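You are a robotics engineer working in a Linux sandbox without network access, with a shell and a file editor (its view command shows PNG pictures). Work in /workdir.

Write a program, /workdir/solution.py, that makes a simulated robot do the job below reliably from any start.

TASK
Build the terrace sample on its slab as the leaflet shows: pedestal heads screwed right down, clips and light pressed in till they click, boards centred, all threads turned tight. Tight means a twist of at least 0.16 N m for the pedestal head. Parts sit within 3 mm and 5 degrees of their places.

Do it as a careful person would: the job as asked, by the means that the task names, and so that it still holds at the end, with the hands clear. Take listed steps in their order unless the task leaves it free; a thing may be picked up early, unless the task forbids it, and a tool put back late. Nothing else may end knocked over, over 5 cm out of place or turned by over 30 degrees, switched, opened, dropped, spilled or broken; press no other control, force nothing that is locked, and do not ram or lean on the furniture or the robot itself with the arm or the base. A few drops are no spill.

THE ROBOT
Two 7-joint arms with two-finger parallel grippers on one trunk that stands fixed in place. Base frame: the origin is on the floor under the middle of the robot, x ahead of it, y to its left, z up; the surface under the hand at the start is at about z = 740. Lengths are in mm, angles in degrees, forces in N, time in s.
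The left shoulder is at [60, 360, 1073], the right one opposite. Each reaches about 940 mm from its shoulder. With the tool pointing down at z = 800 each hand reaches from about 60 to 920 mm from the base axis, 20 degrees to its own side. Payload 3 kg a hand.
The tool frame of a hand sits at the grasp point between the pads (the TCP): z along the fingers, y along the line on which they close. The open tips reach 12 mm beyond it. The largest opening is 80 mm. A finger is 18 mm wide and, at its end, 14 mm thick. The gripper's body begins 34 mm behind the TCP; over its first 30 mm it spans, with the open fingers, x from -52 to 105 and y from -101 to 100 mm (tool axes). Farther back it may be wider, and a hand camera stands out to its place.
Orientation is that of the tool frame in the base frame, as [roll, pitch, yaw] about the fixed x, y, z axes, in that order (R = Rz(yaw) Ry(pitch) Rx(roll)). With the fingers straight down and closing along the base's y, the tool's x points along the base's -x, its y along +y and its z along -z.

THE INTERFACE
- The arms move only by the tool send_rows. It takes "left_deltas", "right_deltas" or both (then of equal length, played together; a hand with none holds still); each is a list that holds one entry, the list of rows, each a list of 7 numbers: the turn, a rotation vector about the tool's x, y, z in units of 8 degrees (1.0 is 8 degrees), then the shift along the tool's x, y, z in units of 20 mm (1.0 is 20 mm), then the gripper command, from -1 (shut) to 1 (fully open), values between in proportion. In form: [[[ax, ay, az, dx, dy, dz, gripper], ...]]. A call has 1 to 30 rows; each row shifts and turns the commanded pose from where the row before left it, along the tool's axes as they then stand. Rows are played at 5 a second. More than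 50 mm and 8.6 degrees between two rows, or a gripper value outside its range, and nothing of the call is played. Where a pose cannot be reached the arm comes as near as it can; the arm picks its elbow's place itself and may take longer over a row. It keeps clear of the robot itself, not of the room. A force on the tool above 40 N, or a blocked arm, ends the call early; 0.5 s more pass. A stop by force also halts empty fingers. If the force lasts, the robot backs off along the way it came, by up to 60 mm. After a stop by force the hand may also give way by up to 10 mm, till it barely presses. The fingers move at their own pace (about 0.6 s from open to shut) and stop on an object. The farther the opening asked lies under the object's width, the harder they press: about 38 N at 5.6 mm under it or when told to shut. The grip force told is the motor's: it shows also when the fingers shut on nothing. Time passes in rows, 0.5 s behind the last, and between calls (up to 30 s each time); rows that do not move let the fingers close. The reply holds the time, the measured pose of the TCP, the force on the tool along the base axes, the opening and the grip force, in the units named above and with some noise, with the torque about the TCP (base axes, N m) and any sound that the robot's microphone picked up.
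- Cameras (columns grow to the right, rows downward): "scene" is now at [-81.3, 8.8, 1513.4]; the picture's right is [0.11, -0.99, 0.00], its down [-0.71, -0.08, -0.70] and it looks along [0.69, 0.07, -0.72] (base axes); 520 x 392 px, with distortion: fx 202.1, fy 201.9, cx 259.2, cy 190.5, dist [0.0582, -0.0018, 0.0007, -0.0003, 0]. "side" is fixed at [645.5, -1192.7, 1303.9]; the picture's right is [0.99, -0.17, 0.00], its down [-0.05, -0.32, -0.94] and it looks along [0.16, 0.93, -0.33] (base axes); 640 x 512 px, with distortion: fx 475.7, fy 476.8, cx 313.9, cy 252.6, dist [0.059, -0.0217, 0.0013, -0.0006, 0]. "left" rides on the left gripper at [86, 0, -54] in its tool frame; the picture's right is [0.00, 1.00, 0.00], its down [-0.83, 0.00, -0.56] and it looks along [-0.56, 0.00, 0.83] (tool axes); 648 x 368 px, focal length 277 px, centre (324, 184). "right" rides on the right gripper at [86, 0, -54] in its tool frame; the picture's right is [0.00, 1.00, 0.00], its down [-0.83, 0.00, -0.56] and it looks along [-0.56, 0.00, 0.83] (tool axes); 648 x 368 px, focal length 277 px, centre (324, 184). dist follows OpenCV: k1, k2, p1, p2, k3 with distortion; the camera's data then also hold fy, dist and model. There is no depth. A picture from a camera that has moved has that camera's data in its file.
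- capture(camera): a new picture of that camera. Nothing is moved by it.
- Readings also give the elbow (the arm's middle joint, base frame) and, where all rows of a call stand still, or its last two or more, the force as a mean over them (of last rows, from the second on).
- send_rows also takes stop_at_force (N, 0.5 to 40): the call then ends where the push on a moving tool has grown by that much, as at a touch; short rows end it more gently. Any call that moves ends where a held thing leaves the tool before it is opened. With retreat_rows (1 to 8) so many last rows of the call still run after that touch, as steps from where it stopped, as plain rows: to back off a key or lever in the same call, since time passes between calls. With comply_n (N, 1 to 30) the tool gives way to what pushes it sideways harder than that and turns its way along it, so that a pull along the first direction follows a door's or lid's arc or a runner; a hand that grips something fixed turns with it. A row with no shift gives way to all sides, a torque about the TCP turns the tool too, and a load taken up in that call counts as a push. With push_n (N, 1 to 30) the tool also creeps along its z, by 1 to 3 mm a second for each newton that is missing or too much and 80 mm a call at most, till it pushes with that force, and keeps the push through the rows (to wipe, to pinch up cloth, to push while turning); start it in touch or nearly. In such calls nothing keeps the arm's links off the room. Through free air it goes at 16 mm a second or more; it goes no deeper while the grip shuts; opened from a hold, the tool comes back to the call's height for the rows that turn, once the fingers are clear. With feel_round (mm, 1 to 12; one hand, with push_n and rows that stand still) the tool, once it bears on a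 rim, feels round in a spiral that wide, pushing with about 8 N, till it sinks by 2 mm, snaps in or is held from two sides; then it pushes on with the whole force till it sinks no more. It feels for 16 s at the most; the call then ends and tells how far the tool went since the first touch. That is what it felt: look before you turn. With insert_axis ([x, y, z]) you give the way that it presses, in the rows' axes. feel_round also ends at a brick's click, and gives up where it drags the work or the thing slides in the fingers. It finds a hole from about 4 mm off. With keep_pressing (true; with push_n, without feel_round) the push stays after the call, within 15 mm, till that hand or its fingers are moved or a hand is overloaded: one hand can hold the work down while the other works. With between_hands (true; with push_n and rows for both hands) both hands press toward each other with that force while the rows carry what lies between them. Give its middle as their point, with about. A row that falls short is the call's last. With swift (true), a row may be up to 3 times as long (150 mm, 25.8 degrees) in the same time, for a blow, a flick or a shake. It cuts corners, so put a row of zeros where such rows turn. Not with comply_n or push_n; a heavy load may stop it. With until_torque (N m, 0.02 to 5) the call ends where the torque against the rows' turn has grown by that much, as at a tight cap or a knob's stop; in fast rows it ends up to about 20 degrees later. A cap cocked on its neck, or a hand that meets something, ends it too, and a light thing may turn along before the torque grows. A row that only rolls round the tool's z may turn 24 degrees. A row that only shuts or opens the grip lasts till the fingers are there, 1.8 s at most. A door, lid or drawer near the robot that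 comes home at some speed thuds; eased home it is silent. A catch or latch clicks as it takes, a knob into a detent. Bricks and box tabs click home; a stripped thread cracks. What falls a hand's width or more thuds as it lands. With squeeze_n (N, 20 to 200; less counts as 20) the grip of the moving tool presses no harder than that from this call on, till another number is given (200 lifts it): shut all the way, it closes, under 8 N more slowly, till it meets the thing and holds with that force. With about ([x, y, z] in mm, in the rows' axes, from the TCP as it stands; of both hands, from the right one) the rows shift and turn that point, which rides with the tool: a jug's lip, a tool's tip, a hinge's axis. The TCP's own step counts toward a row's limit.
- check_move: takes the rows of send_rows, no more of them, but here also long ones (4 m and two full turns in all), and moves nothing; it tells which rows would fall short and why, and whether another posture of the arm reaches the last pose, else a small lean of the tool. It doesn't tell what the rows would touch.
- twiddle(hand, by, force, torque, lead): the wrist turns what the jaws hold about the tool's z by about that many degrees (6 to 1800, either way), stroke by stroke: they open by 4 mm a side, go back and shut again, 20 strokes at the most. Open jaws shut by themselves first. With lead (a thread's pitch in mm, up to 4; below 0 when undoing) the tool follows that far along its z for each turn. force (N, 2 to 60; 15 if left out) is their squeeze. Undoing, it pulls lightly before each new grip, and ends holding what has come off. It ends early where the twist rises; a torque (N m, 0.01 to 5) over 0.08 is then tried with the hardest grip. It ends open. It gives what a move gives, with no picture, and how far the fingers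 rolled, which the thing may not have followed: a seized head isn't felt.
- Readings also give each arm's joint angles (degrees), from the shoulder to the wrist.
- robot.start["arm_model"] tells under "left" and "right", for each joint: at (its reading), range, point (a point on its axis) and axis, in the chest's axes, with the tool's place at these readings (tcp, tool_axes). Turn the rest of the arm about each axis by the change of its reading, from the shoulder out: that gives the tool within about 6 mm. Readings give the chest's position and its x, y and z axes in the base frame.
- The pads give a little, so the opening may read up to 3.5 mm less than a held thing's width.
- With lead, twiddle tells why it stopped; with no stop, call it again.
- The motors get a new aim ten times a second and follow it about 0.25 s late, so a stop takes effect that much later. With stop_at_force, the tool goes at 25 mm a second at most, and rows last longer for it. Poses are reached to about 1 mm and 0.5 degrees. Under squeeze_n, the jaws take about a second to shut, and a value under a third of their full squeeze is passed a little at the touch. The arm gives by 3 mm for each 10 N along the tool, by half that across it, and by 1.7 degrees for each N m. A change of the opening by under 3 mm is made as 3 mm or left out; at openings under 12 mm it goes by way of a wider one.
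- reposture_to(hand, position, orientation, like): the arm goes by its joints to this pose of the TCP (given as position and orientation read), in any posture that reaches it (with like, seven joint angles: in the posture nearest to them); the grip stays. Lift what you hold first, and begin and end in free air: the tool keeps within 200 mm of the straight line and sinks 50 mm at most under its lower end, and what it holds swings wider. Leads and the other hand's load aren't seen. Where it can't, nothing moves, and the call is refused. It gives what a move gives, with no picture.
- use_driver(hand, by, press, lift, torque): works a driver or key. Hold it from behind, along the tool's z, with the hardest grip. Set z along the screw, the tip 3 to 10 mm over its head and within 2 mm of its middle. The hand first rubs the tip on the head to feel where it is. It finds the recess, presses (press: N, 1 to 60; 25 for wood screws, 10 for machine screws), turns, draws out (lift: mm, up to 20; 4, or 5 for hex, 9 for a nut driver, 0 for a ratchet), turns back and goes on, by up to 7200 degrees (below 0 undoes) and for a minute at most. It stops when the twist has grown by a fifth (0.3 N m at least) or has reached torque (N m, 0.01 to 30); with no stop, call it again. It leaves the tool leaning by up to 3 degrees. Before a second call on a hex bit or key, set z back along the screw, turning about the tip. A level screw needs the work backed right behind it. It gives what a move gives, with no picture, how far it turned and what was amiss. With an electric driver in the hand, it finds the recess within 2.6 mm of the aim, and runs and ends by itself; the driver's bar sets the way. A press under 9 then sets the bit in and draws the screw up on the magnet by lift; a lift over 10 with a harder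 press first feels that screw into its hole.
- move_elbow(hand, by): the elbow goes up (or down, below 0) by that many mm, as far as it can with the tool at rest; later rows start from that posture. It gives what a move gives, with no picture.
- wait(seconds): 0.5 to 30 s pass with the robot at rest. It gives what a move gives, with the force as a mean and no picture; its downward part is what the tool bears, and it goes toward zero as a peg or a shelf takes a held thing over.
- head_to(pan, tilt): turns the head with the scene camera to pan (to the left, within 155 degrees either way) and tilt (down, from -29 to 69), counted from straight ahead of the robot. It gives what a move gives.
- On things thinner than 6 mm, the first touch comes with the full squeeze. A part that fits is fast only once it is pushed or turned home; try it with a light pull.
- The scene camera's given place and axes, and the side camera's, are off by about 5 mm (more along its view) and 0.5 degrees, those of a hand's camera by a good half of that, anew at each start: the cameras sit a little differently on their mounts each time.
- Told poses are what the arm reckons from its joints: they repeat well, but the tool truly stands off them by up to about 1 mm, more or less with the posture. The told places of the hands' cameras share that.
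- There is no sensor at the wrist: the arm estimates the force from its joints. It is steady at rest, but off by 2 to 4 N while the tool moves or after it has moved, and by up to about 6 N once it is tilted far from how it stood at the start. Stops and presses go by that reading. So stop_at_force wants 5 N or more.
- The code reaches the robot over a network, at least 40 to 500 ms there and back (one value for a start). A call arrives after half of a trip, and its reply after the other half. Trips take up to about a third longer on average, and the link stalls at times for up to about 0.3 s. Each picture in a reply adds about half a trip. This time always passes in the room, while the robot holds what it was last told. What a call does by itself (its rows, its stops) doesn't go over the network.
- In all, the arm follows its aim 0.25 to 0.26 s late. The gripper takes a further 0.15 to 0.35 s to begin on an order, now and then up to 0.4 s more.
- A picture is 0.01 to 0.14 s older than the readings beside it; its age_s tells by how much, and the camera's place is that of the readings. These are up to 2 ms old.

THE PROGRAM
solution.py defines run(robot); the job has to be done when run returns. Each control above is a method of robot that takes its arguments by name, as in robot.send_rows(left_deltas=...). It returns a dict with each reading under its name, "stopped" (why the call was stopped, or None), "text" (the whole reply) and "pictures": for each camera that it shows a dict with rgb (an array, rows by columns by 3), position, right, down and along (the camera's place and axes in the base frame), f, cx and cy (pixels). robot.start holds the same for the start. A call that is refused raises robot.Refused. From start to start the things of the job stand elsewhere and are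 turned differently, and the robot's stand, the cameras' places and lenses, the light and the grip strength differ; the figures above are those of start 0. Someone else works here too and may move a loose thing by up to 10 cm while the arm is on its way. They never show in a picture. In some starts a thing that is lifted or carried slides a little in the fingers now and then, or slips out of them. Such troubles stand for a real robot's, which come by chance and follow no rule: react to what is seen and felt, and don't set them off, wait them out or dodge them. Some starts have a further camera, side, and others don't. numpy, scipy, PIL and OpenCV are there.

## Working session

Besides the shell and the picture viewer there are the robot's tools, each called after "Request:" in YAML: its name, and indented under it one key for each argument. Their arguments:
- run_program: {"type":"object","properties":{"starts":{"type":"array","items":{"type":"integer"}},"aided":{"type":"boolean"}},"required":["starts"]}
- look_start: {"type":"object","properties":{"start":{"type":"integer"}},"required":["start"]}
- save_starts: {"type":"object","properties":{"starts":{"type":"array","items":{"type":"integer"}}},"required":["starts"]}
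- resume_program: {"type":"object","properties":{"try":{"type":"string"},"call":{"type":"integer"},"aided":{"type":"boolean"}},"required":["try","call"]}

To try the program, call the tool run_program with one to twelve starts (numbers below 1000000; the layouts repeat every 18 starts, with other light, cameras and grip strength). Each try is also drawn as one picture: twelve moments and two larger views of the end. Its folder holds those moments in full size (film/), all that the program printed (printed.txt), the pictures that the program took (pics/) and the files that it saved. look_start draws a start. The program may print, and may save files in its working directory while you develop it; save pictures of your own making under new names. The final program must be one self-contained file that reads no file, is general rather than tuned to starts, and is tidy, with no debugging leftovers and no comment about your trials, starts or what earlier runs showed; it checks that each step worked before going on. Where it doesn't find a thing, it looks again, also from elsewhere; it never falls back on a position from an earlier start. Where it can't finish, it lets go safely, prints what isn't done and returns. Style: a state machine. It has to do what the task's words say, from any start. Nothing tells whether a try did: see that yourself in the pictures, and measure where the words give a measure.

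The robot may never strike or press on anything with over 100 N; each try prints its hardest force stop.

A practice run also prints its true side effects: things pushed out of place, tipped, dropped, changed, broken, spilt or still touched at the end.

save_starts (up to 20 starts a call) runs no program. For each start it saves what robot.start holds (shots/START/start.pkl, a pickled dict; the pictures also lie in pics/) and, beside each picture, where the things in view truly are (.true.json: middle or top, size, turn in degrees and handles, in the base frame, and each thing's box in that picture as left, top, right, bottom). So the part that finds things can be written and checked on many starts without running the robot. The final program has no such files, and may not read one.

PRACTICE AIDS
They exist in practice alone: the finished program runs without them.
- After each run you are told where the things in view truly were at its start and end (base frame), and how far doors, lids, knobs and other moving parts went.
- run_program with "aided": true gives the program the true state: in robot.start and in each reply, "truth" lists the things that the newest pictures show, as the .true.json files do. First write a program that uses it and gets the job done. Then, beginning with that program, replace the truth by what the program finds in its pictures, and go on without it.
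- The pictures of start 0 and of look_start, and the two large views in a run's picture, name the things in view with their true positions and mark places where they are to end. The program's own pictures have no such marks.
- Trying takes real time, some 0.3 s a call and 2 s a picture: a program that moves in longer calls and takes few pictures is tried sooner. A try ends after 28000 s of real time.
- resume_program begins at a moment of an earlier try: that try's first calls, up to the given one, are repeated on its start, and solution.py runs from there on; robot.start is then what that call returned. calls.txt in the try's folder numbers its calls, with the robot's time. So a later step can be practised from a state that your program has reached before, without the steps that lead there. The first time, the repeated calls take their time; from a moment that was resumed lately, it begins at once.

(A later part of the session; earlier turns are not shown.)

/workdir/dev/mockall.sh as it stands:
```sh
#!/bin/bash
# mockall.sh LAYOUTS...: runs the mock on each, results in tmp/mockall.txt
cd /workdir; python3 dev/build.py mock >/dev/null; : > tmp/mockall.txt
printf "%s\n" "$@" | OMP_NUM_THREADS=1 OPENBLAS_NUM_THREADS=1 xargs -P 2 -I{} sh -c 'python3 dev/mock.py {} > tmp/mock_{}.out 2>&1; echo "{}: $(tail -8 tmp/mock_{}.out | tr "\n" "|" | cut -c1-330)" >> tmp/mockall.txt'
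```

```bash
cd /workdir && cat dev/p6_job.py
```

```text
# ---------------------------------------------------------------- the job

HOVER = 70.0            # how high over its place a part is held for a last look
CLEARANCE = 22.0        # between a travelling hand or its load and the things under it
HELD_FAST = 16.0        # N: a part that takes more to lift is caught on something
PRESS_LIMIT = 33.0      # N
PITCH, STROKE = 4.0, 250.0
TIGHT = 0.45            # N m: well over what is asked, as the reading is noisy
CENTRED = 1.1           # mm
SETBACKS = 9            # how often one step may go wrong


class State(Enum):
    FIND_SLAB = auto()
    CALIBRATE = auto()
    SURVEY = auto()
    DRAW_SLAB = auto()
    CHOOSE = auto()
    SEARCH = auto()
    FIND_FALLEN = auto()
    DRAG = auto()
    SIGHT = auto()
    GRASP = auto()
    CARRY = auto()
    LOWER = auto()
    PRESS = auto()
    RELEASE = auto()
    SCREW = auto()
    PUSH = auto()
    CHECK = auto()
    RETURN_SLAB = auto()
    CENTRE = auto()
    RECOVER = auto()
    GIVE_UP = auto()
    PARK = auto()
    DONE = auto()


class Job:
    """The state machine. Each state is the method of its name, which returns the next state or raises Trouble."""

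    def __init__(self, robot):
        self.link = Link(robot)
        self.arms = [Arm(self.link, side) for side in ("left", "right")]
        self.world = World()
        self.seats = leaflet_steps()
        self.stage = State.FIND_SLAB    # where to go on after a setback
        self.seat = self.plan = None    # the seat being filled, and how
        self.vacated = []               # (kind, place) of the parts taken so far
        self.lost = None                # the part that fell, where it was last known to be
        self.setbacks = []
        self.shot = None                # the newest picture

    def run(self):
        state = State.FIND_SLAB
        while state is not State.DONE:
            state = self.step(state)

    def step(self, state):
        try:
            return getattr(self, state.name.lower())()
        except Trouble as trouble:
            print(f"{state.name}: {trouble}")
            if state in (State.GIVE_UP, State.PARK):
                return State.PARK if state is State.GIVE_UP else State.DONE
            self.setbacks.append((self.stage, self.seat))
            return State.RECOVER if self.setbacks.count(self.setbacks[-1]) <= SETBACKS else State.GIVE_UP

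    # ------------------------------------------------------------ moves and looks that several states share

    def parking(self, arm):
        return pose((450, 480 * arm.sign, 1000), DOWN)

    def travel(self, arm, goal, rest=0):
        """Bring a hand to a pose, over everything that lies between."""
        ceiling = self.world.ceiling(arm.aim[:3, 3], goal[:3, 3]) + CLEARANCE
        load = arm.load.local if arm.load else None
        ends = []
        for tool in (arm.aim, goal):
            lowest = lowest_point(tool, arm.opening)
            if arm.load:
                lowest = min(lowest, apply(tool @ load, arm.load.kind.skin)[:, 2].min())
            ends.append(shift(z=max(0.0, ceiling - lowest)) @ tool)
        arm.move(*ends, goal, rest=rest)

    def make_room_for(self, arm):
        for other in self.arms:
            if other is not arm and norm((other.aim - self.parking(other))[:3, 3]) > 10:
                self.travel(other, self.parking(other))

    def viewpoint(self, arm, point, distance, axes):
        """From where to look at a point: farther off if the hand has no room at that distance. None if from nowhere."""
        for further in range(0, 200, 25):
            tool = arm.view(point, distance + further, axes)
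            if tool is None or self.world.room(tool, arm.opening, self.world.obstacles()) > 10:
                return tool
        return None

    def look(self, arm, point, distance, axes=None):
        tool = self.viewpoint(arm, point, distance, arm.facing(point) if axes is None else axes)
        if tool is None:
            raise Trouble(f"the {arm.side} camera can't get a view of {np.round(point)}")
        self.make_room_for(arm)
        self.travel(arm, tool, rest=2)
        self.shot = arm.shoot()
        return self.shot

    def nearer_arm(self, point):
        return min(self.arms, key=lambda arm: norm(point - arm.shoulder))

    def overviews(self):
        """Pictures of the table, from several places and in several turns."""
        for x, y, distance, yaw in ((730, -270, 370, 90), (730, 370, 370, -90), (690, 40, 330, 30), (600, -230, 250, 0),
                                    (840, -290, 280, 60), (840, 380, 280, -60), (690, -470, 330, 0), (690, 90, 300, -100)):
            point = np.array([x, y, self.world.table])
            yield self.look(self.nearer_arm(point), point, distance, turn("z", yaw) @ DOWN)

    def look_round(self, point, distance):
        """Pictures of a point from three sides, or from those of them that the hand gets to."""
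        arm = self.nearer_arm(point)
        views = [arm.facing(point, yaw * arm.sign) for yaw in (85, -5, -95)]
        return [self.look(arm, point, distance, axes) for axes in views if self.viewpoint(arm, point, distance, axes) is not None]

    def find_slab_again(self, arm):
        """Bring the slab's pose up to date from the newest picture, or else from a wider view."""
        if not self.world.track(self.shot) and not self.world.track(self.look(arm, self.world.slab.middle, 330)):
            raise Trouble("the slab can't be made out")

    def lose(self, part, how):
        """Note that a part has to be found anew, and return the trouble to raise."""
        part.pass_to(None)
        self.lost = part
        self.world.parts = [other for other in self.world.parts if other is not part]
        return Trouble(f"the {part.kind.name} {how}")

    def place_of(self, seat):
        return (seat.on.part if seat.on else self.world.slab).pose @ seat.local

    @property
    def goal(self):
        return self.place_of(self.seat) if self.plan.resting_place is None else self.plan.resting_place

    # ------------------------------------------------------------ getting ready

    def find_slab(self):
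        first = [arm.shoot(self.link.robot.start["pictures"][arm.side]) for arm in self.arms]
        for shot in itertools.chain(first, self.overviews()):
            for place in spot(shot, SLAB, TABLE_Z)[:2]:
                result = fit([shot], Part(SLAB, place), [], (8, 8, 0.5, 0, 0, 3))
                if result.good and result.count > 60:
                    self.world.slab = Part(SLAB, result.pose)
                    self.world.parts = [self.world.slab]
                    return State.CALIBRATE
        raise Trouble("the slab isn't to be seen")

    def calibrate(self):
        """Find how each camera truly sits on its hand, from three views of the slab."""
        slab = self.world.slab
        for arm, height_slack in zip(self.arms, (0.6, 0.3)):
            arm.mount = np.eye(4)
            shots = [self.look(arm, slab.middle, distance, arm.facing(slab.at, yaw * arm.sign, lean))
                     for yaw, lean, distance in ((60, 10, 230), (0, 15, 300), (-60, 0, 220))]
            result = fit(shots, slab, [], (8, 8, height_slack, 0, 0, 2), 12, mount_slack=(3, 3, 4, 0.6, 0.6, 0.6))
            if result.share < 0.65:
                raise Trouble("the views of the slab don't agree")
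            slab.pose, arm.mount = result.pose, result.mount
        self.world.table, self.world.slab_home = slab.at[2], slab.pose
        return State.SURVEY

    def survey(self):
        self.stage = State.SURVEY
        for shot in itertools.islice(self.overviews(), 2):
            self.world.scan(shot, *LOOSE_KINDS)
        return State.DRAW_SLAB

    def studs_in_reach(self, slab_place, spare):
        hold = HEAD.holds[0].tool(HEAD.opening)
        points = [(slab_place @ seat.local @ hold)[:3, 3] for seat in self.seats if seat.kind is HEAD]
        return all(max(arm.spare_reach(pose(point, arm.facing(point))) for arm in self.arms) > spare for point in points)

    def together(self, way, rows, **options):
        """Shift both hands alike. Tells whether the move was stopped."""
        deltas = {f"{arm.side}_deltas": arm.rows([pose(np.multiply(way, row / rows)) @ arm.aim for row in range(1, rows + 1)])
                  for arm in self.arms}
        stopped = self.link.send(**deltas, **options)
        if stopped:
            for arm in self.arms:
                arm.aim = arm.pose
        return bool(stopped)

    def draw_slab(self):
        """Draw the slab nearer by its two front pedestals, till an upright hand reaches every stud."""
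        self.stage, slab = State.DRAW_SLAB, self.world.slab
        if self.studs_in_reach(slab.pose, 4):
            return State.CHOOSE
        pull = next((mm for mm in range(10, 130, 5) if self.studs_in_reach(shift(-mm) @ slab.pose, 10)), 130)
        for arm in self.arms:
            over = slab.pose @ flat(-88, 80 * arm.sign, 90, -90 * arm.sign) @ pose(axes=DOWN)
            arm.opening = 58
            self.travel(arm, shift(y=120 * arm.sign, z=30) @ over)
            arm.move(over, rest=1)
        if self.together((0, 0, -47), 8, stop_at_force=TOUCH + 3):
            raise Trouble("a finger met a pedestal")
        for arm in self.arms:
            arm.opening = 0
        self.together((0, 0, 0), 4, squeeze_n=200)
        held = all(abs(arm.width - 41.5) < 4 for arm in self.arms)
        if held:
            self.together((-pull, 0, 0), pull // 5)
            slab.pose = shift(-pull) @ slab.pose
        for arm in self.arms:
            arm.opening = 58
        self.together((0, 0, 0), 4)
        self.together((0, 0, 60), 3)
        self.look(self.arms[1], slab.middle, 260)
        self.find_slab_again(self.arms[1])
        if not self.studs_in_reach(slab.pose, 4):
            raise Trouble("the slab didn't follow")
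        return State.CHOOSE

    # ------------------------------------------------------------ fetching a part

    def choose(self):
        """Pick the next seat, and the part, hand and hold for it."""
        self.stage, self.plan = State.CHOOSE, None
        self.seat = next((seat for seat in self.seats if seat.part is None), None)
        if self.seat is None:
            return State.RETURN_SLAB
        parts, goal = self.world.loose(self.seat.kind), self.place_of(self.seat)
        if not parts:
            return State.SEARCH
        dropped = [part for part in parts if part is self.lost]
        self.plan = best_plan(self.world, self.arms, dropped, goal) or best_plan(self.world, self.arms, parts, goal)
        if self.plan is None and self.seat.kind is not JOIST:
            self.plan = self.relay_plan(parts, goal)
        hemmed_in = self.plan and len(self.plan.part.misses) >= 2 and self.plan.room(self.world) < 3
        return State.SIGHT if self.plan and not hemmed_in else State.DRAG

    def resting_places(self, part):
        """Free places where a part can be put down: on the slab's middle, or where something was taken from."""
        kind, points = part.kind, self.world.obstacles(part)
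        places = [self.world.slab.pose @ shift(z=SLAB_TOP)] if kind in (HEAD, PAD) else []
        places += [place for taken, place in self.vacated if taken is kind]
        for place in places:
            if not Part(kind, place).covers(points[points[:, 2] > place[2, 3] + 3], 4).any():
                yield place
        spots = [place[:3, 3] for _, place in self.vacated if place[2, 3] < self.world.table + 3 and tilt(place) < 1]
        spots = [spot for spot in spots if np.hypot(*(points - spot)[:, :2].T).min() > kind.size[0] + 20]
        for slant, spot, yaw in itertools.product(kind.tilts * part.fallen, spots[:8], range(0, 360, 45)):
            axes = turn("z", yaw) @ turn("y", slant)
            yield pose(spot - UP * (kind.skin @ axes[2]).min(), axes)

    def relay_plan(self, parts, goal):
        """Where a part can't be brought to its seat in one go: a plan to put it down where it can be taken better."""
        for part in parts:
            for place in self.resting_places(part):
                less_upside_down = 95 < tilt(place) < tilt(part.pose) - 20
                if less_upside_down or best_plan(self.world, self.arms, [Part(part.kind, place)], goal):
                    plan = best_plan(self.world, self.arms, [part], place)
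                    if plan:
                        self.setbacks.append((self.stage, self.seat))
                        plan.resting_place = place
                        return plan
        return None

    def search(self):
        world, kind = self.world, self.seat.kind
        for shot in self.overviews():
            world.review(shot, world.loose(*LOOSE_KINDS))
            world.scan(shot, *self.missing_kinds())
            if world.loose(kind):
                return State.CHOOSE
        self.lost = Part(kind, world.slab.pose)
        return State.FIND_FALLEN

    def find_fallen(self):
        """Look for a part in whatever way it lies: first where it was lost, then all over the table."""
        world, part = self.world, self.lost
        for x, y in (part.middle[:2], (640, -230), (800, -270), (640, 60), (640, 370), (800, 390), (700, -450)):
            part.pose = flat(x, y, world.table)
            shots = self.look_round(part.middle, 310)
            for shot in shots[1:2]:
                world.track(shot)
                world.review(shot, world.loose(*LOOSE_KINDS))
            guesses = world.guesses(shots, part, 190)
            apart = [guess for index, guess in enumerate(guesses)
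                     if all(norm(guess.middle - other.middle) > 45 for other in guesses[:index])]
            if any(self.make_out(part, guess) for guess in apart[:2]):
                break
        else:
            self.lost = None
            raise Trouble(f"no {part.kind.name} is to be seen")
        miss = misplacement(part.kind, self.place_of(self.seat), part.pose)
        if self.plan and self.plan.part is part and not part.fallen and norm(miss[:2]) < 2.5:
            self.plan.resting_place = None
            part.pass_to(world.slab)
            return State.CHECK
        return State.CHOOSE

    def make_out(self, part, guess):
        """See from close by how a part lies that isn't among the known ones, and add it to them if it is there."""
        place = self.world.stray(self.look_round(guess.middle, viewing_distance(part.kind)), guess)
        if place is not None:
            part.pose = place
            self.world.parts.append(part)
        return place is not None

    def missing_kinds(self):
        """The kinds of which fewer parts are known than the sample takes."""
        needed = [HOLDER] + [seat.kind for seat in self.seats]
        return [kind for kind in LOOSE_KINDS if sum(part.kind is kind for part in self.world.parts) < needed.count(kind)]

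    def find_again(self, arm, part, axes=None):
        """Look closely at a loose part and its neighbours."""
        world, kind = self.world, part.kind
< truncated lines 318-404 >
...- part.kind.width) > 3.5:
            raise Trouble(f"the jaws didn't close on the {part.kind.name}")
        part.misses.pop()
        self.vacated.append((part.kind, part.pose))
        part.pose = part.pose @ spin("z", plan.turn)
        part.pass_to(arm)
        part.local = shift(y=-apply(part.local, (0, 0, plan.hold.height + 7))[1]) @ part.local
        arm.load = part
        if arm.move(shift(z=20) @ arm.aim, step=5, stop_at_force=HELD_FAST):
            raise Trouble(f"the {part.kind.name} is caught")
        return State.CARRY

    # ------------------------------------------------------------ putting it in its place

    def home_tool(self):
        """The tool's pose with its load at the goal, and how far over that the fingers have to stay."""
        arm, part = self.plan.arm, self.plan.part
        on_part = inverse(part.local)
        cost, angle, rise = best_turn(self.world, arm, part.kind, self.goal, on_part, self.world.obstacles(),
                                      placing=True, leeway=5)
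        if cost == math.inf:
            raise Trouble(f"the {arm.side} hand has no room at the {part.kind.name}'s place")
        self.plan.turn = angle
        return self.goal @ spin("z", angle) @ on_part, rise

    def carry(self):
        """Bring the part over its place, and see both of them in one picture."""
        world, arm, part = self.world, self.plan.arm, self.plan.part
        tool, _ = self.home_tool()
        aside = np.zeros(3)
        if part.kind.period:
            across = self.goal[:3, 1]
            aside = 80 * across * np.sign(across @ (arm.shoulder - self.goal[:3, 3]))
        self.travel(arm, pose(aside + HOVER * UP) @ tool, rest=2)
        self.shot = arm.shoot()
        part.pose = world.fit_in_hand(self.shot, part)
        if self.plan.resting_place is None:
            self.find_slab_again(arm)
            if self.seat.on:
                world.refine(self.shot, self.seat.on.part)
        return State.LOWER

    def lower(self):
        """Let the part down till it bears, wriggling it off any rim. After a setback, try a little to each side too."""
        arm, kind = self.plan.arm, self.plan.part.kind
        tool, rise = self.home_tool()
        seated = self.plan.resting_place is None
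        deepest, enough = tool[2, 3] + rise - 3, tool[2, 3] + max(rise, seated * kind.rest) + 2
        self.link.snaps = 0
        arm.move(shift(z=kind.entry + 35) @ tool, step=30)
        for x, y in ((0, 0), (2.5, 0), (-2.5, 0), (0, 2.5), (0, -2.5))[:5 if self.plan.setbacks else 1]:
            aimed = pose(tool[:3, :3] @ (x, y, 0) * (1, 1, 0)) @ tool
            arm.approach(shift(z=kind.entry + 8) @ aimed, shift(z=rise - 3) @ aimed, step=3)
            if seated and not self.link.snaps and arm.pose[2, 3] > enough:
                arm.wriggle()
                arm.move(shift(z=min(0, deepest - arm.aim[2, 3])) @ arm.aim, step=2.5, stop_at_force=TOUCH - 2)
            if self.link.snaps or arm.pose[2, 3] < enough:
                return State.PRESS if kind.clicks and seated and not rise else State.RELEASE
            if arm.move(shift(z=kind.entry + 14) @ aimed, step=5, stop_at_force=HELD_FAST):
                break
        raise Trouble(f"the {kind.name} doesn't go into its place")

    def press_down(self, arm):
        """Press till a click. Under load the hand drifts away from its shoulder, so it is steered against that."""
        inward = -turn("z", arm.bearing(arm.pose[:3, 3]))[:, 0]
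        for _ in range(12):
            force = arm.read("force") - arm.free_force
            if self.link.snaps or force[2] > PRESS_LIMIT:
                break
            arm.move(pose(2.5 * (0.15 * inward - UP) + 0.08 * force * (1, 1, 0)) @ arm.aim)
        arm.move(arm.pose, step=8)

    def press(self):
        self.press_down(self.plan.arm)
        self.plan.fast = self.link.snaps > 0
        return State.RELEASE

    def release(self):
        arm, part = self.plan.arm, self.plan.part
        seated = self.plan.resting_place is None
        arm.load = None
        part.pass_to(self.world.slab if seated else None)
        arm.grip(part.kind.opening)
        if seated and part.kind is HEAD:
            return State.SCREW
        part.pose = self.goal @ spin("z", self.plan.turn)
        arm.move(arm.aim @ shift(z=-35), step=18)
        return State.CHECK if seated else State.CHOOSE

    def screw(self):
        """Turn the head down stroke by stroke, with a grip so light that it slips before the slab would turn."""
        arm, head = self.plan.arm, self.plan.part
        lowest = (self.goal @ HEAD.holds[0].tool(HEAD.opening))[:3, 3]
        height = max(0.0, head.at[2] - self.goal[2, 3])
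        reach = {hand: hand.spare_reach(pose(lowest, hand.facing(lowest))) for hand in self.arms}
        if reach[arm] < min(3, max(reach.values())):
            arm.move(arm.aim @ shift(z=-55), step=18)
            arm = self.plan.arm = max(reach, key=reach.get)
            self.make_room_for(arm)
        at_head = norm(arm.aim[:3, 3] - lowest - height * UP) < 15
        upright = pose(lowest + height * UP, turn("z", arm.angles(arm.aim)[0]) @ DOWN if at_head else arm.facing(lowest))
        arm.opening = HEAD.opening
        if not at_head:
            self.travel(arm, shift(z=60) @ upright)
            if arm.approach(shift(z=45) @ upright, upright, step=5):
                raise Trouble("a finger met the head")
        arm.move(upright)
        if tilt(arm.pose) < 177:
            raise Trouble("the hand doesn't stand upright over the head")
        first_yaw = arm.middle_yaw(lowest) + STROKE / 2
        for _ in range(9):
            arm.roll(arm.angles(arm.aim)[0] - first_yaw)
            arm.grip(0, squeeze=20)
            if abs(arm.width - HEAD.width) > 3.5:
                raise Trouble("the jaws didn't close on the head")
            stopped = arm.roll(STROKE, min(height, PITCH * STROKE / 360), until_torque=TIGHT)
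            self.plan.fast = stopped and first_yaw - arm.angles(arm.pose)[0] < 30
            height = max(0.0, arm.aim[2, 3] - lowest[2])
            arm.grip(HEAD.opening)
            if self.plan.fast:
                head.pose = self.goal
                arm.move(shift(z=55) @ arm.aim, step=18)
                return State.CHECK
        raise Trouble("the head doesn't get tight")

    def push(self):
        """Press home, with the shut fingertips, a part that sits in its hole but wasn't heard to click."""
        arm, part = self.plan.arm, self.plan.part
        top = Part(TOUCH_POINT, pose(self.goal[:3, 3] + part.kind.size[2] * UP))
        plan = best_plan(self.world, [arm], [top], top.pose)
        if plan is None:
            raise Trouble(f"the {part.kind.name} is out of reach")
        arm.opening, self.link.snaps = 0, 0
        self.travel(arm, shift(z=35) @ plan.tool)
        met = arm.approach(shift(z=15) @ plan.tool, shift(z=-8) @ plan.tool, step=3)
        if met:
            self.press_down(arm)
        self.plan.fast = met and (self.link.snaps > 0 or arm.pose[2, 3] < plan.tool[2, 3] + 0.5)
        arm.move(shift(z=35) @ arm.aim, step=18)
        arm.opening, part.pose = part.kind.opening, self.goal
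        if not self.plan.fast:
            raise self.lose(part, "doesn't go home")
        return State.CHECK

    def check(self):
        """See that the part sits where it belongs; if it doesn't seem to, look from another side as well."""
        world, arm, part = self.world, self.plan.arm, self.plan.part
        kind, place = part.kind, self.goal @ spin("z", self.plan.turn)
        for aside in (0, 50):
            axes = arm.aim[:3, :3] if kind.period and not aside else arm.facing(place[:3, 3], aside * arm.sign)
            self.look(arm, apply(place, (0, 0, kind.size[2] / 2)), viewing_distance(kind), axes)
            self.find_slab_again(arm)
            place = self.goal @ spin("z", self.plan.turn)
            result = world.find_over(self.shot, part, place)
            miss = misplacement(kind, place, result.pose)
            if result.good and norm(miss) < 2.3:
                break
        part.pose = result.pose
        if not result.good:
            raise self.lose(part, "isn't at its place")
        if norm(miss[:2]) < 2.5 and (kind is HEAD or kind.clicks) and (miss[2] > 4 or not self.plan.fast):
            self.setbacks.append((self.stage, self.seat))
            if self.setbacks.count(self.setbacks[-1]) > SETBACKS:
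                raise Trouble(f"the {kind.name} doesn't go home")
            return State.SCREW if kind is HEAD else State.PUSH
        if norm(miss) > 2.3 and not self.plan.fast:
            part.pass_to(None)
            raise Trouble(f"the {kind.name} doesn't sit in its place")
        part.pose, self.seat.part = place @ shift((inverse(place) @ result.pose)[0, 3] - miss[0]), part
        self.lost = None
        world.refine(self.shot, part)
        if kind in (BOARD, DRILLED):
            self.centre_board(self.seat)
        return State.CHOOSE

    def centre_board(self, seat):
        """Push a board along its clips till both ends stand out alike."""
        world, board = self.world, seat.part
        for attempt in range(4):
            result = fit([self.shot], board, world.parts, (5, 1, 0.3, 0, 0, 0.7), 10, riders=self.riders(seat))
            if not result.good:
                raise Trouble(f"the {board.kind.name} can't be made out")
            self.shift_with_riders(seat, result.pose)
            place = self.place_of(seat)
            off = (inverse(place) @ board.pose)[0, 3]
            if abs(off) < CENTRED:
                return
            outward = place[:3, 0] * np.sign(off)
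            end = place[:3, 3] + outward * (BOARD.size[0] + 9 - 0.4 * attempt) + 20 * UP
            arm = self.nearer_arm(end)
            tool = pose(end, turn("z", heading(outward) + 180) @ DOWN)
            self.make_room_for(arm)
            arm.opening = 0
            beside = pose(outward * (abs(off) + 6)) @ tool
            self.travel(arm, shift(z=25) @ beside)
            if arm.move(beside, step=5, stop_at_force=TOUCH):
                raise Trouble(f"a finger met the {board.kind.name}")
            arm.move(tool, step=1.5, rest=1)
            arm.move(beside, shift(z=40) @ beside, step=15)
            self.shift_with_riders(seat, pose(-abs(off) * outward) @ board.pose)
            arm.opening = BOARD.opening
            self.look_at_sample(arm)
        raise Trouble(f"the {board.kind.name} isn't centred")

    def look_at_sample(self, arm):
        """A picture that shows the ends of the boards together with the label and the front pedestals."""
        self.look(arm, self.world.slab.at + 40 * UP, 320)
        self.find_slab_again(arm)

    def riders(self, seat):
        return [other.part for other in self.seats if other.on is seat and other.part]

    def shift_with_riders(self, seat, place):
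        change = place @ inverse(seat.part.pose)
        for part in (seat.part, *self.riders(seat)):
            part.pose = change @ part.pose

    # ------------------------------------------------------------ finishing

    def return_slab(self):
        """Push the slab back to about where it stood."""
        self.stage, slab = State.RETURN_SLAB, self.world.slab
        way = (inverse(slab.pose) @ self.world.slab_home)[0, 3]
        if way < 30:
            return State.CENTRE
        arm = self.nearer_arm(slab.at)
        self.make_room_for(arm)
        behind = slab.pose @ pose((-SLAB.size[0] - 17, 0, 21.5), turn("y", -12) @ DOWN)
        ahead = slab.pose[:3, 0]
        arm.opening = 80
        self.travel(arm, pose(35 * UP - 25 * ahead) @ behind)
        if arm.move(behind, step=5, stop_at_force=TOUCH):
            raise Trouble("a finger met the slab")
        arm.move(pose((way - 5) * ahead) @ behind, step=3)
        arm.move(pose(15 * UP - 25 * ahead) @ arm.aim, step=10)
        slab.pose = pose((way - 15) * ahead) @ slab.pose
        self.look_at_sample(arm)
        if norm(slab.at - self.world.slab_home[:3, 3]) > 35:
            raise Trouble("the slab didn't go back")
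        return State.CENTRE

    def centre(self):
        """A last look at the boards, which pressing in the light or pushing the slab may have shifted."""
        self.stage = State.CENTRE
        self.look_at_sample(self.nearer_arm(self.world.slab.at))
        for seat in self.seats:
            if seat.kind in (BOARD, DRILLED):
                self.centre_board(seat)
        return State.PARK

    def recover(self):
        """Get the hands free after a setback, and take up the step again."""
        self.link.wait(1)
        for arm in self.arms:
            arm.aim = arm.pose
            if arm.holds_load:
                if not arm.move(shift(z=30) @ arm.aim, step=5, stop_at_force=HELD_FAST):
                    self.plan.setbacks += 1
                    if self.plan.setbacks == 2:
                        self.plan.resting_place = self.vacated[-1][1]
                        arm.load.misses.append(self.plan.hold)
                    return State.CARRY
                if norm(arm.load.at - self.goal[:3, 3]) < 15:
                    return State.RELEASE
                arm.load.pass_to(None)
            elif arm.load:
                self.lose(arm.load, "fell")
            arm.load = None
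            if arm.width > 5 and arm.opening < arm.width - 2:
                arm.grip(min(80, arm.width + 10))
            if arm.aim[2, 3] < self.world.table + 170:
                arm.move(arm.aim @ shift(z=-50), step=15)
        if self.lost and self.lost not in self.world.parts:
            return State.FIND_FALLEN
        unchecked = self.plan and self.plan.part.bearer is self.world.slab and self.seat.part is None
        return State.CHECK if unchecked else self.stage

    def give_up(self):
        """Tell what is left undone, and bring what is held back over the place that it came from."""
        left = [seat.kind.name for seat in self.seats if seat.part is None]
        print("Not done:", ", ".join(left) or "putting the slab back and the last centring of the boards")
        for arm in self.arms:
            arm.aim = arm.pose
            if arm.holds_load and not arm.move(shift(z=30) @ arm.aim, step=5, stop_at_force=HELD_FAST):
                self.plan.resting_place = self.vacated[-1][1]
                self.travel(arm, shift(z=25) @ self.home_tool()[0])
        return State.PARK

    def park(self):
        """Set down what is still held, and take the hands away."""
        for arm in self.arms:
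            if arm.holds_load:
                arm.move(shift(z=self.world.table - 3 - arm.load.skin[:, 2].min()) @ arm.aim, step=4, stop_at_force=TOUCH)
            arm.load = None
            if arm.opening < arm.width - 2:
                arm.grip(min(80, arm.width + 10))
            self.travel(arm, self.parking(arm))
        return State.DONE


def viewing_distance(kind):
    return 260 if kind.period else 155


def run(robot):
    Job(robot).run()
```

```bash
cd /workdir && (nohup dev/mockall.sh 0 4 5 11 > /dev/null 2>&1 &) ; sed -n 315,408p dev/p6_job.py
```

```text
    def find_again(self, arm, part, axes=None):
        """Look closely at a loose part and its neighbours."""
        world, kind = self.world, part.kind
        if part.fallen:
            world.parts.remove(part)
            if not self.make_out(part, part):
                raise self.lose(part, "isn't where it was")
            return self.make_room_for(arm)
        if axes is None and kind.period:
            axes = min((part.pose[:3, :3] @ turn("z", angle) @ DOWN for angle in kind.turns),
                       key=lambda axes: abs(arm.swing(pose(part.at, axes))))
        shot = self.look(arm, part.middle, viewing_distance(kind), axes)
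        near = [other for other in world.loose(*LOOSE_KINDS) if other is not part and norm(other.at - part.at) < 150]
        world.review(shot, near)
        result = world.refit(shot, part, 12)
        part.pose = result.pose
        if not result.good:
            world.parts.remove(part)
        elif kind in (BOARD, DRILLED):
            part.kind = world.board_kind(shot, part)
        world.scan(shot, *self.missing_kinds())
        if not result.good and result.share > 0.35 and not world.loose(kind):
            raise self.lose(part, "doesn't lie as it did")
        if not result.good or part.kind is not kind:
            raise Trouble(f"the {kind.name} isn't where it was")

    def way_out(self, arm, part):
        """Where to shift a part so that it can be grasped best; toward the arm, where no short way is enough."""
        place, points = part.pose, self.world.obstacles(part)
        points = points[points[:, 2] > part.at[2] + 3]
        ways = [-turn("z", arm.bearing(part.at) + angle)[:, 0] for angle in (0, 180, 45, -45, 135, -135, 90, -90)]
        options = [(math.inf, 34 * ways[0])]
        for way in ways:
            part.pose = pose(11 * way) @ place
            plan = best_plan(self.world, self.arms, [part], self.place_of(self.seat))
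            part.pose = pose(20 * way) @ place
            if plan and not part.covers(points, 1).any():
                options.append((plan.cost, 20 * way))
        part.pose = place
        return min(options, key=lambda option: option[0])[1]

    def drag(self):
        """Shift a part that can't be grasped where it lies, with the shut fingertips on its top."""
        world = self.world
        nearest = min(world.loose(self.seat.kind), key=lambda part: norm(part.at - self.nearer_arm(part.at).shoulder))
        part = self.plan.part if self.plan else nearest
        arm = self.nearer_arm(part.at)
        self.find_again(arm, part)
        before, way = part.at, self.way_out(arm, part)
        for ahead in (-7, 0, 7):
            top = pose(np.append(part.middle[:2], part.skin[:, 2].max()) + ahead * unit(way))
            plan = best_plan(world, [arm], [Part(TOUCH_POINT, top)], pose(way) @ top)
            if plan:
                break
        else:
            raise Trouble(f"the {part.kind.name} is out of reach")
        arm.opening = 0
        self.travel(arm, shift(z=13) @ plan.tool)
        if arm.move(shift(z=-10) @ plan.tool, step=2, stop_at_force=TOUCH):
            arm.move(shift(z=-9) @ arm.aim, pose(way - 9 * UP) @ arm.aim, step=4)
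        arm.move(shift(z=30) @ arm.aim, step=10)
        if part.fallen:
            raise self.lose(part, "had to be shifted")
        world.parts.remove(part)
        world.scan(self.look(arm, part.middle + way, 280), *self.missing_kinds())
        if any(norm(other.at - before) < 4 for other in world.loose(part.kind)):
            raise Trouble(f"the {part.kind.name} didn't follow the fingers")
        return State.CHOOSE

    def sight(self):
        """See from close by where the part lies now, and settle on the hold."""
        plan, kind = self.plan, self.plan.part.kind
        plan.arm.opening = kind.opening
        self.find_again(plan.arm, plan.part, plan.tool[:3, :3])
        better = best_plan(self.world, [plan.arm], [plan.part], self.goal)
        if better is None:
            raise Trouble(f"the fingers have no room at the {kind.name}")
        plan.hold, plan.turn = better.hold, better.turn
        return State.GRASP

    def grasp(self):
        plan, arm, part = self.plan, self.plan.arm, self.plan.part
        part.misses.append(plan.hold)
        tool = plan.centred_tool(self.world)
        skin = apply(inverse(tool), part.skin)
        way = TIP + 10 - skin[abs(skin[:, 0]) < 20, 2].min()
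        if arm.approach(tool @ shift(z=-way), tool, step=5) and norm(arm.pose[:3, 3] - tool[:3, 3]) > 2:
            raise Trouble(f"a finger met something beside the {part.kind.name}")
        arm.grip(0)
        if abs(arm.width - part.kind.width) > 3.5:
            raise Trouble(f"the jaws didn't close on the {part.kind.name}")
        part.misses.pop()
        self.vacated.append((part.kind, part.pose))
        part.pose = part.pose @ spin("z", plan.turn)
```

```bash
cd /workdir && cat dev/p5_world.py
```

```text
# ---------------------------------------------------------------- what is where

class World:
    """The slab, the parts seen so far and the room between them."""

    def __init__(self):
        self.slab = self.slab_home = None
        self.parts = []
        self.table = TABLE_Z

    def loose(self, *kinds):
        return [part for part in self.parts if part.kind in kinds and part.bearer is None]

    @property
    def mounted(self):
        return [part for part in self.parts if part.bearer is self.slab]

    def obstacles(self, *but):
        """Points on all things that are not in a hand."""
        return np.vstack([np.zeros((0, 3))] + [part.skin for part in self.parts
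                                               if part not in but and not isinstance(part.bearer, Arm)])

    def room(self, tool, opening, obstacles):
        """The least distance between the gripper and anything that it could meet on its way down to that pose."""
        boxes = gripper_boxes(opening)
        lowest = lowest_point(tool, opening)
        if lowest < self.table + 0.9 or self.meets_leaflet(tool, boxes):
            return -math.inf
        near = obstacles[(obstacles[:, 2] > lowest - 0.9) & (np.hypot(*(obstacles - tool[:3, 3])[:, :2].T) < 170)]
        points = apply(inverse(tool), near)[:, None]
        outside = np.maximum(boxes[..., 0] - points, points - boxes[..., 1])
        return float((np.linalg.norm(np.maximum(outside, 0), axis=2) + np.minimum(outside.max(2), 0)).min(initial=100))

    def meets_leaflet(self, tool, boxes):
        """Whether the gripper is in the space of the leaflet, which leans back behind the place where the slab stood."""
        if self.slab_home is None:
            return False
        corners = apply(tool, [corner for box in boxes[-5:] for corner in itertools.product(*box)])
        x, y, z = (corners - self.slab_home[:3, 3]).T
        return bool(((x > 165 + 0.58 * z) & (abs(y) < 225)).any())

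    def ceiling(self, start, goal):
        """The height of the tallest thing that a hand passes between two points."""
        points, way = self.obstacles(), (goal - start)[:2]
        along = np.clip((points - start)[:, :2] @ way / max(way @ way, 1e-6), 0, 1)
        near = np.linalg.norm((points - start)[:, :2] - along[:, None] * way, axis=1) < 140
        return points[near, 2].max(initial=self.table + HEAD.size[2])

    def track(self, shot):
        """Bring the slab's pose up to date from a picture, leaving out the boards, which slide. Tells whether it was seen."""
        riders = [part for part in self.mounted if part.kind not in (BOARD, DRILLED, LIGHT)]
        self.slab.pose = shift(z=self.table - self.slab.at[2]) @ self.slab.pose
        result = fit([shot], self.slab, self.parts, (4, 4, 0.6, 0, 0, 1.2), 8, riders)
        if not result.good:
            for place in spot(shot, SLAB, self.table)[:2]:
                before, self.slab.pose = self.slab.pose, place
                result = fit([shot], self.slab, self.parts, (6, 6, 0.6, 0, 0, 2), 10, riders)
                self.slab.pose = before
                if result.good and result.count > 60:
                    break
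            else:
                return False
        self.slab.pose = result.pose
        return True

    def refit(self, shot, part, reach=8):
        """Fit a part that lies flat. A joist's holes repeat, so it is tried at several places along its length."""
        slack = (5, 5, 0.2, 0, 0, 2.5 if part.kind.period else 0)
        tries = [Part(part.kind, part.pose @ shift(x)) for x in ((0, -7, 7, -14, 14) if part.kind is JOIST else (0,))]
        others = [other for other in self.parts if other is not part]
        return max((fit([shot], trial, others, slack, reach) for trial in tries), key=lambda result: result.score)

    def refine(self, shot, part):
        """Take up the play that a mounted joist or board has on its guides."""
        if part.kind.period:
            riders = [other for other in self.mounted if other.kind.clicks and part.kind in (JOIST, DRILLED)
                      and abs(other.at[2] - part.at[2] - part.kind.size[2]) < 3 and part.covers(other.at)]
            result = fit([shot], part, self.parts, (0.7 if part.kind is JOIST else 2, 0.7, 0, 0, 0, 0.4), 5, riders)
            if result.good:
                change = result.pose @ inverse(part.pose)
                for member in (part, *riders):
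                    member.pose = change @ member.pose

    def find_over(self, shot, part, place):
        """Fit a part at its place, or else as far over it as it may have come to rest."""
        others = [other for other in self.parts if other is not part]
        slack = (5 if part.kind in (BOARD, DRILLED) else 2, 2, 0.4, 0, 0, 1.5 if part.kind.period else 0)
        results = []
        for rise in np.arange(0, part.kind.entry + 1, 3):
            results.append(fit([shot], Part(part.kind, shift(z=rise) @ place), others, slack, 10))
            if results[-1].good and norm(misplacement(part.kind, shift(z=rise) @ place, results[-1].pose)) < 2.2:
                return results[-1]
        return max(results, key=lambda result: result.score)

    def fit_in_hand(self, shot, part):
        """Where a held part is: as it was grasped, unless the picture shows that it has slid or rolled in the fingers."""
        others = [other for other in self.parts if other is not part]
        rolls, slack = [0], (0.7, 0.4, 1.2, 0.3, 0.5, 0)
        if part.kind is JOIST:
            roll = rotation_vector((part.local @ pose(axes=DOWN))[:3, :3])[0]
            rolls, slack = [0, 0.4 * roll, 0.8 * roll], (1.5, 1.5, 2, 5, 2, 0.7)
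        elif part.kind.period:
            slack = (0.5, 0.5, 1.5, 1, 2, 0.5)
        best = None
        for slide in (0, 3, 6, 9, 12):
            for roll in rolls:
                place = shift(z=-slide) @ part.pose @ shift(z=17) @ spin("x", roll) @ shift(z=-17)
                result = fit([shot], Part(part.kind, place), others, slack, 14)
                if best is None or result.share > best.share + 0.03:
                    best = result
            if best.share > 0.8:
                break
        return best.pose if best.share > 0.45 else part.pose

    def review(self, shot, parts):
        """Bring loose parts up to date from a picture, and forget those that should show in it but don't."""
        for part in (part for part in parts if not part.fallen):
            result = self.refit(shot, part)
            if result.good:
                part.pose = result.pose
            elif result.expected >= 20 and result.share < 0.35:
                self.parts.remove(part)

    def board_kind(self, shot, board):
        return DRILLED if fit([shot], Part(BORE, board.pose), [], (2, 2, 0, 0, 0, 0), 3).share > 0.6 else BOARD

    def settle(self, shot, kind, place):
        """Where a thing spotted on the table truly is, if the line of sight meets the slab or the holder first."""
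        top = place[:3, 3] + UP * max(solid.top for solid in kind.solids if solid.mark)
        ray = shot.camera[:3, 3] - top
        for base in self.loose(SLAB, HOLDER):
            raised = place[:3, 3] + ray / ray[2] * (SLAB_TOP if base.kind is SLAB else HOLDER_TOP)
            if base.covers(raised):
                return pose(raised, place[:3, :3])
        return place

    def scan(self, shot, *kinds):
        """Add the upright parts of these kinds that a picture shows."""
        for kind in dict.fromkeys(BOARD if kind is DRILLED else kind for kind in kinds):
            trials = [Part(kind, self.settle(shot, kind, place)) for place in spot(shot, kind, self.table)]
            results = [self.refit(shot, trial, 10 if kind is BOARD else 7) for trial in trials]
            for result in sorted((result for result in results if result.convincing), key=lambda result: -result.score):
                part, points = Part(kind, result.pose), self.obstacles()
                taken = part.covers(points[points[:, 2] > part.at[2] + 3], -3).any()
                if not taken and not (kind.clicks and part.at[2] < self.table + 5):
                    part.kind = self.board_kind(shot, part) if kind is BOARD else kind
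                    self.parts.append(part)

    def guesses(self, shots, part, reach):
        """How a part that isn't among the known ones may lie, near where it is thought to be."""
        if len(shots) < 2:
            return []
        maps = [evidence(shot, part.kind.colour, self.parts, self.table) for shot in shots]
        places = guess_poses(shots, maps, part.kind, np.append(part.middle[:2], self.table), reach)
        return [Part(part.kind, place) for place in places]

    def stray(self, shots, part):
        """The pose of such a part from close pictures, or None if it isn't there."""
        kind = part.kind
        slack = (4, 4, 4, 8, 8, 3 if kind.period else 0)
        results = [fit(shots, guess, self.parts, slack, 7) for guess in self.guesses(shots, part, 70)[:20 if kind.period else 60]]
        results = [result for result in results if Part(kind, result.pose).skin[:, 2].min() > self.table - 4]
        if not results:
            return None
        place = max(results, key=Fit.support).pose
        shifts = (0, -7, 7, -14, 14, -22, 22) if kind.period else (0,)
        result = max((fit(shots, Part(kind, place @ shift(x)), self.parts, slack, 7) for x in shifts), key=Fit.support)
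        if not result.convincing:
            return None
        x, _, z, at = result.pose[:3].T
        if tilt(result.pose) < 10:
            level = fit(shots, Part(kind, flat(*at, heading(x))), self.parts, (*slack[:3], 0, 0, slack[5]), 7)
            if level.score > result.score - 0.15:
                return level.pose
        return result.pose if kind.period else pose(at, turn("z", heading(z)) @ turn("y", tilt(result.pose)))


def misplacement(kind, place, actual):
    """How far a part is off its place, in that place's axes. Along a board it doesn't count: that is set later."""
    return (inverse(place) @ actual)[:3, 3] * (kind not in (BOARD, DRILLED), 1, 1)


def lowest_point(tool, opening, boxes=slice(None)):
    return float(((gripper_boxes(opening)[boxes] * tool[2, :3, None]).min(2).sum(1)).min() + tool[2, 3])


@dataclass
class Plan:
    """Who takes which part how, and where it goes: to its seat, or to a resting place on the way."""
    cost: float
    arm: Arm
    part: Part
    hold: Hold
    turn: float
    resting_place: np.ndarray = None
    setbacks: int = 0       # how often it went wrong with the part in the hand
    fast: bool = False      # the part was felt to get tight or heard to click

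    @property
    def tool(self):
        return self.part.pose @ spin("z", self.turn) @ self.hold.tool(self.part.kind.opening)

    def room(self, world, aside=0.0):
        return world.room(self.tool @ shift(y=aside), self.part.kind.opening, world.obstacles(self.part))

    def centred_tool(self, world):
        """The tool's pose for the grasp, shifted so that a finger in a narrow gap has like room on both sides."""
        spare = (self.part.kind.opening - self.part.kind.width) / 2
        aside = max((0, 0.8, -0.8, 1.6, -1.6), key=lambda aside: min(self.room(world, aside), spare - abs(aside)))
        return self.tool @ shift(y=aside)


def best_turn(world, arm, kind, place, tool_on_part, obstacles, placing=False, leeway=0.0):
    """Of the turns that leave a part at that place as it is, the one that suits the hand: (cost, turn, rise).

    The rise is how far over its place the part has to be let go, as the fingers can't follow it down.
    """
    options = [(math.inf, 0.0, 0.0)]
    under = -lowest_point(tool_on_part, kind.opening, FINGER_BOXES)
    rises = {0, kind.drop, (under + 1.2) * (under > 0.5)} if placing else {0}
    floor = apply(place, kind.skin)[:, 2].min() + 0.7 - leeway / 2 if tilt(place) > 2.5 else -math.inf
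    for angle in kind.turns:
        for rise in rises:
            tool = shift(z=rise) @ place @ spin("z", angle) @ tool_on_part
            if tilt(tool) < 180 - STEEPEST - leeway or lowest_point(tool, kind.opening, FINGER_BOXES) < floor:
                continue
            spare, swing = arm.spare_reach(tool), arm.swing(tool)
            if spare < -leeway or abs(swing) > WRIST_SWING - 12 + leeway:
                continue
            room = world.room(tool, kind.opening, obstacles)
            if room > -1 - leeway / 2:
                cost = 3 * max(0, 8 - room) + 0.5 * max(0, 15 - spare) + 0.04 * abs(swing - 25 * arm.sign) + rise
                options.append((cost, angle, rise))
    return min(options)


def best_plan(world, arms, parts, goal):
    """The cheapest way to bring one of the parts to the goal with one hand, or None."""
    plans = []
    for part in parts:
        kind, obstacles = part.kind, world.obstacles(part)
        for arm in arms:
            for hold in sorted([*kind.holds, *kind.spare_holds * part.fallen], key=lambda hold: hold.cost):
                if plans and hold.cost > min(plan.cost for plan in plans):
                    break
                tool = hold.tool(kind.opening)
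                taking, angle, _ = best_turn(world, arm, kind, part.pose, tool, obstacles)
                if taking < math.inf:
                    placing = best_turn(world, arm, kind, goal, tool, obstacles, placing=True)[0]
                    penalty = 15 * (len(part.misses) + part.misses.count(hold))
                    if placing < math.inf:
                        plans.append(Plan(hold.cost + taking + placing + penalty, arm, part, hold, angle))
    return min(plans, key=lambda plan: plan.cost, default=None)
```

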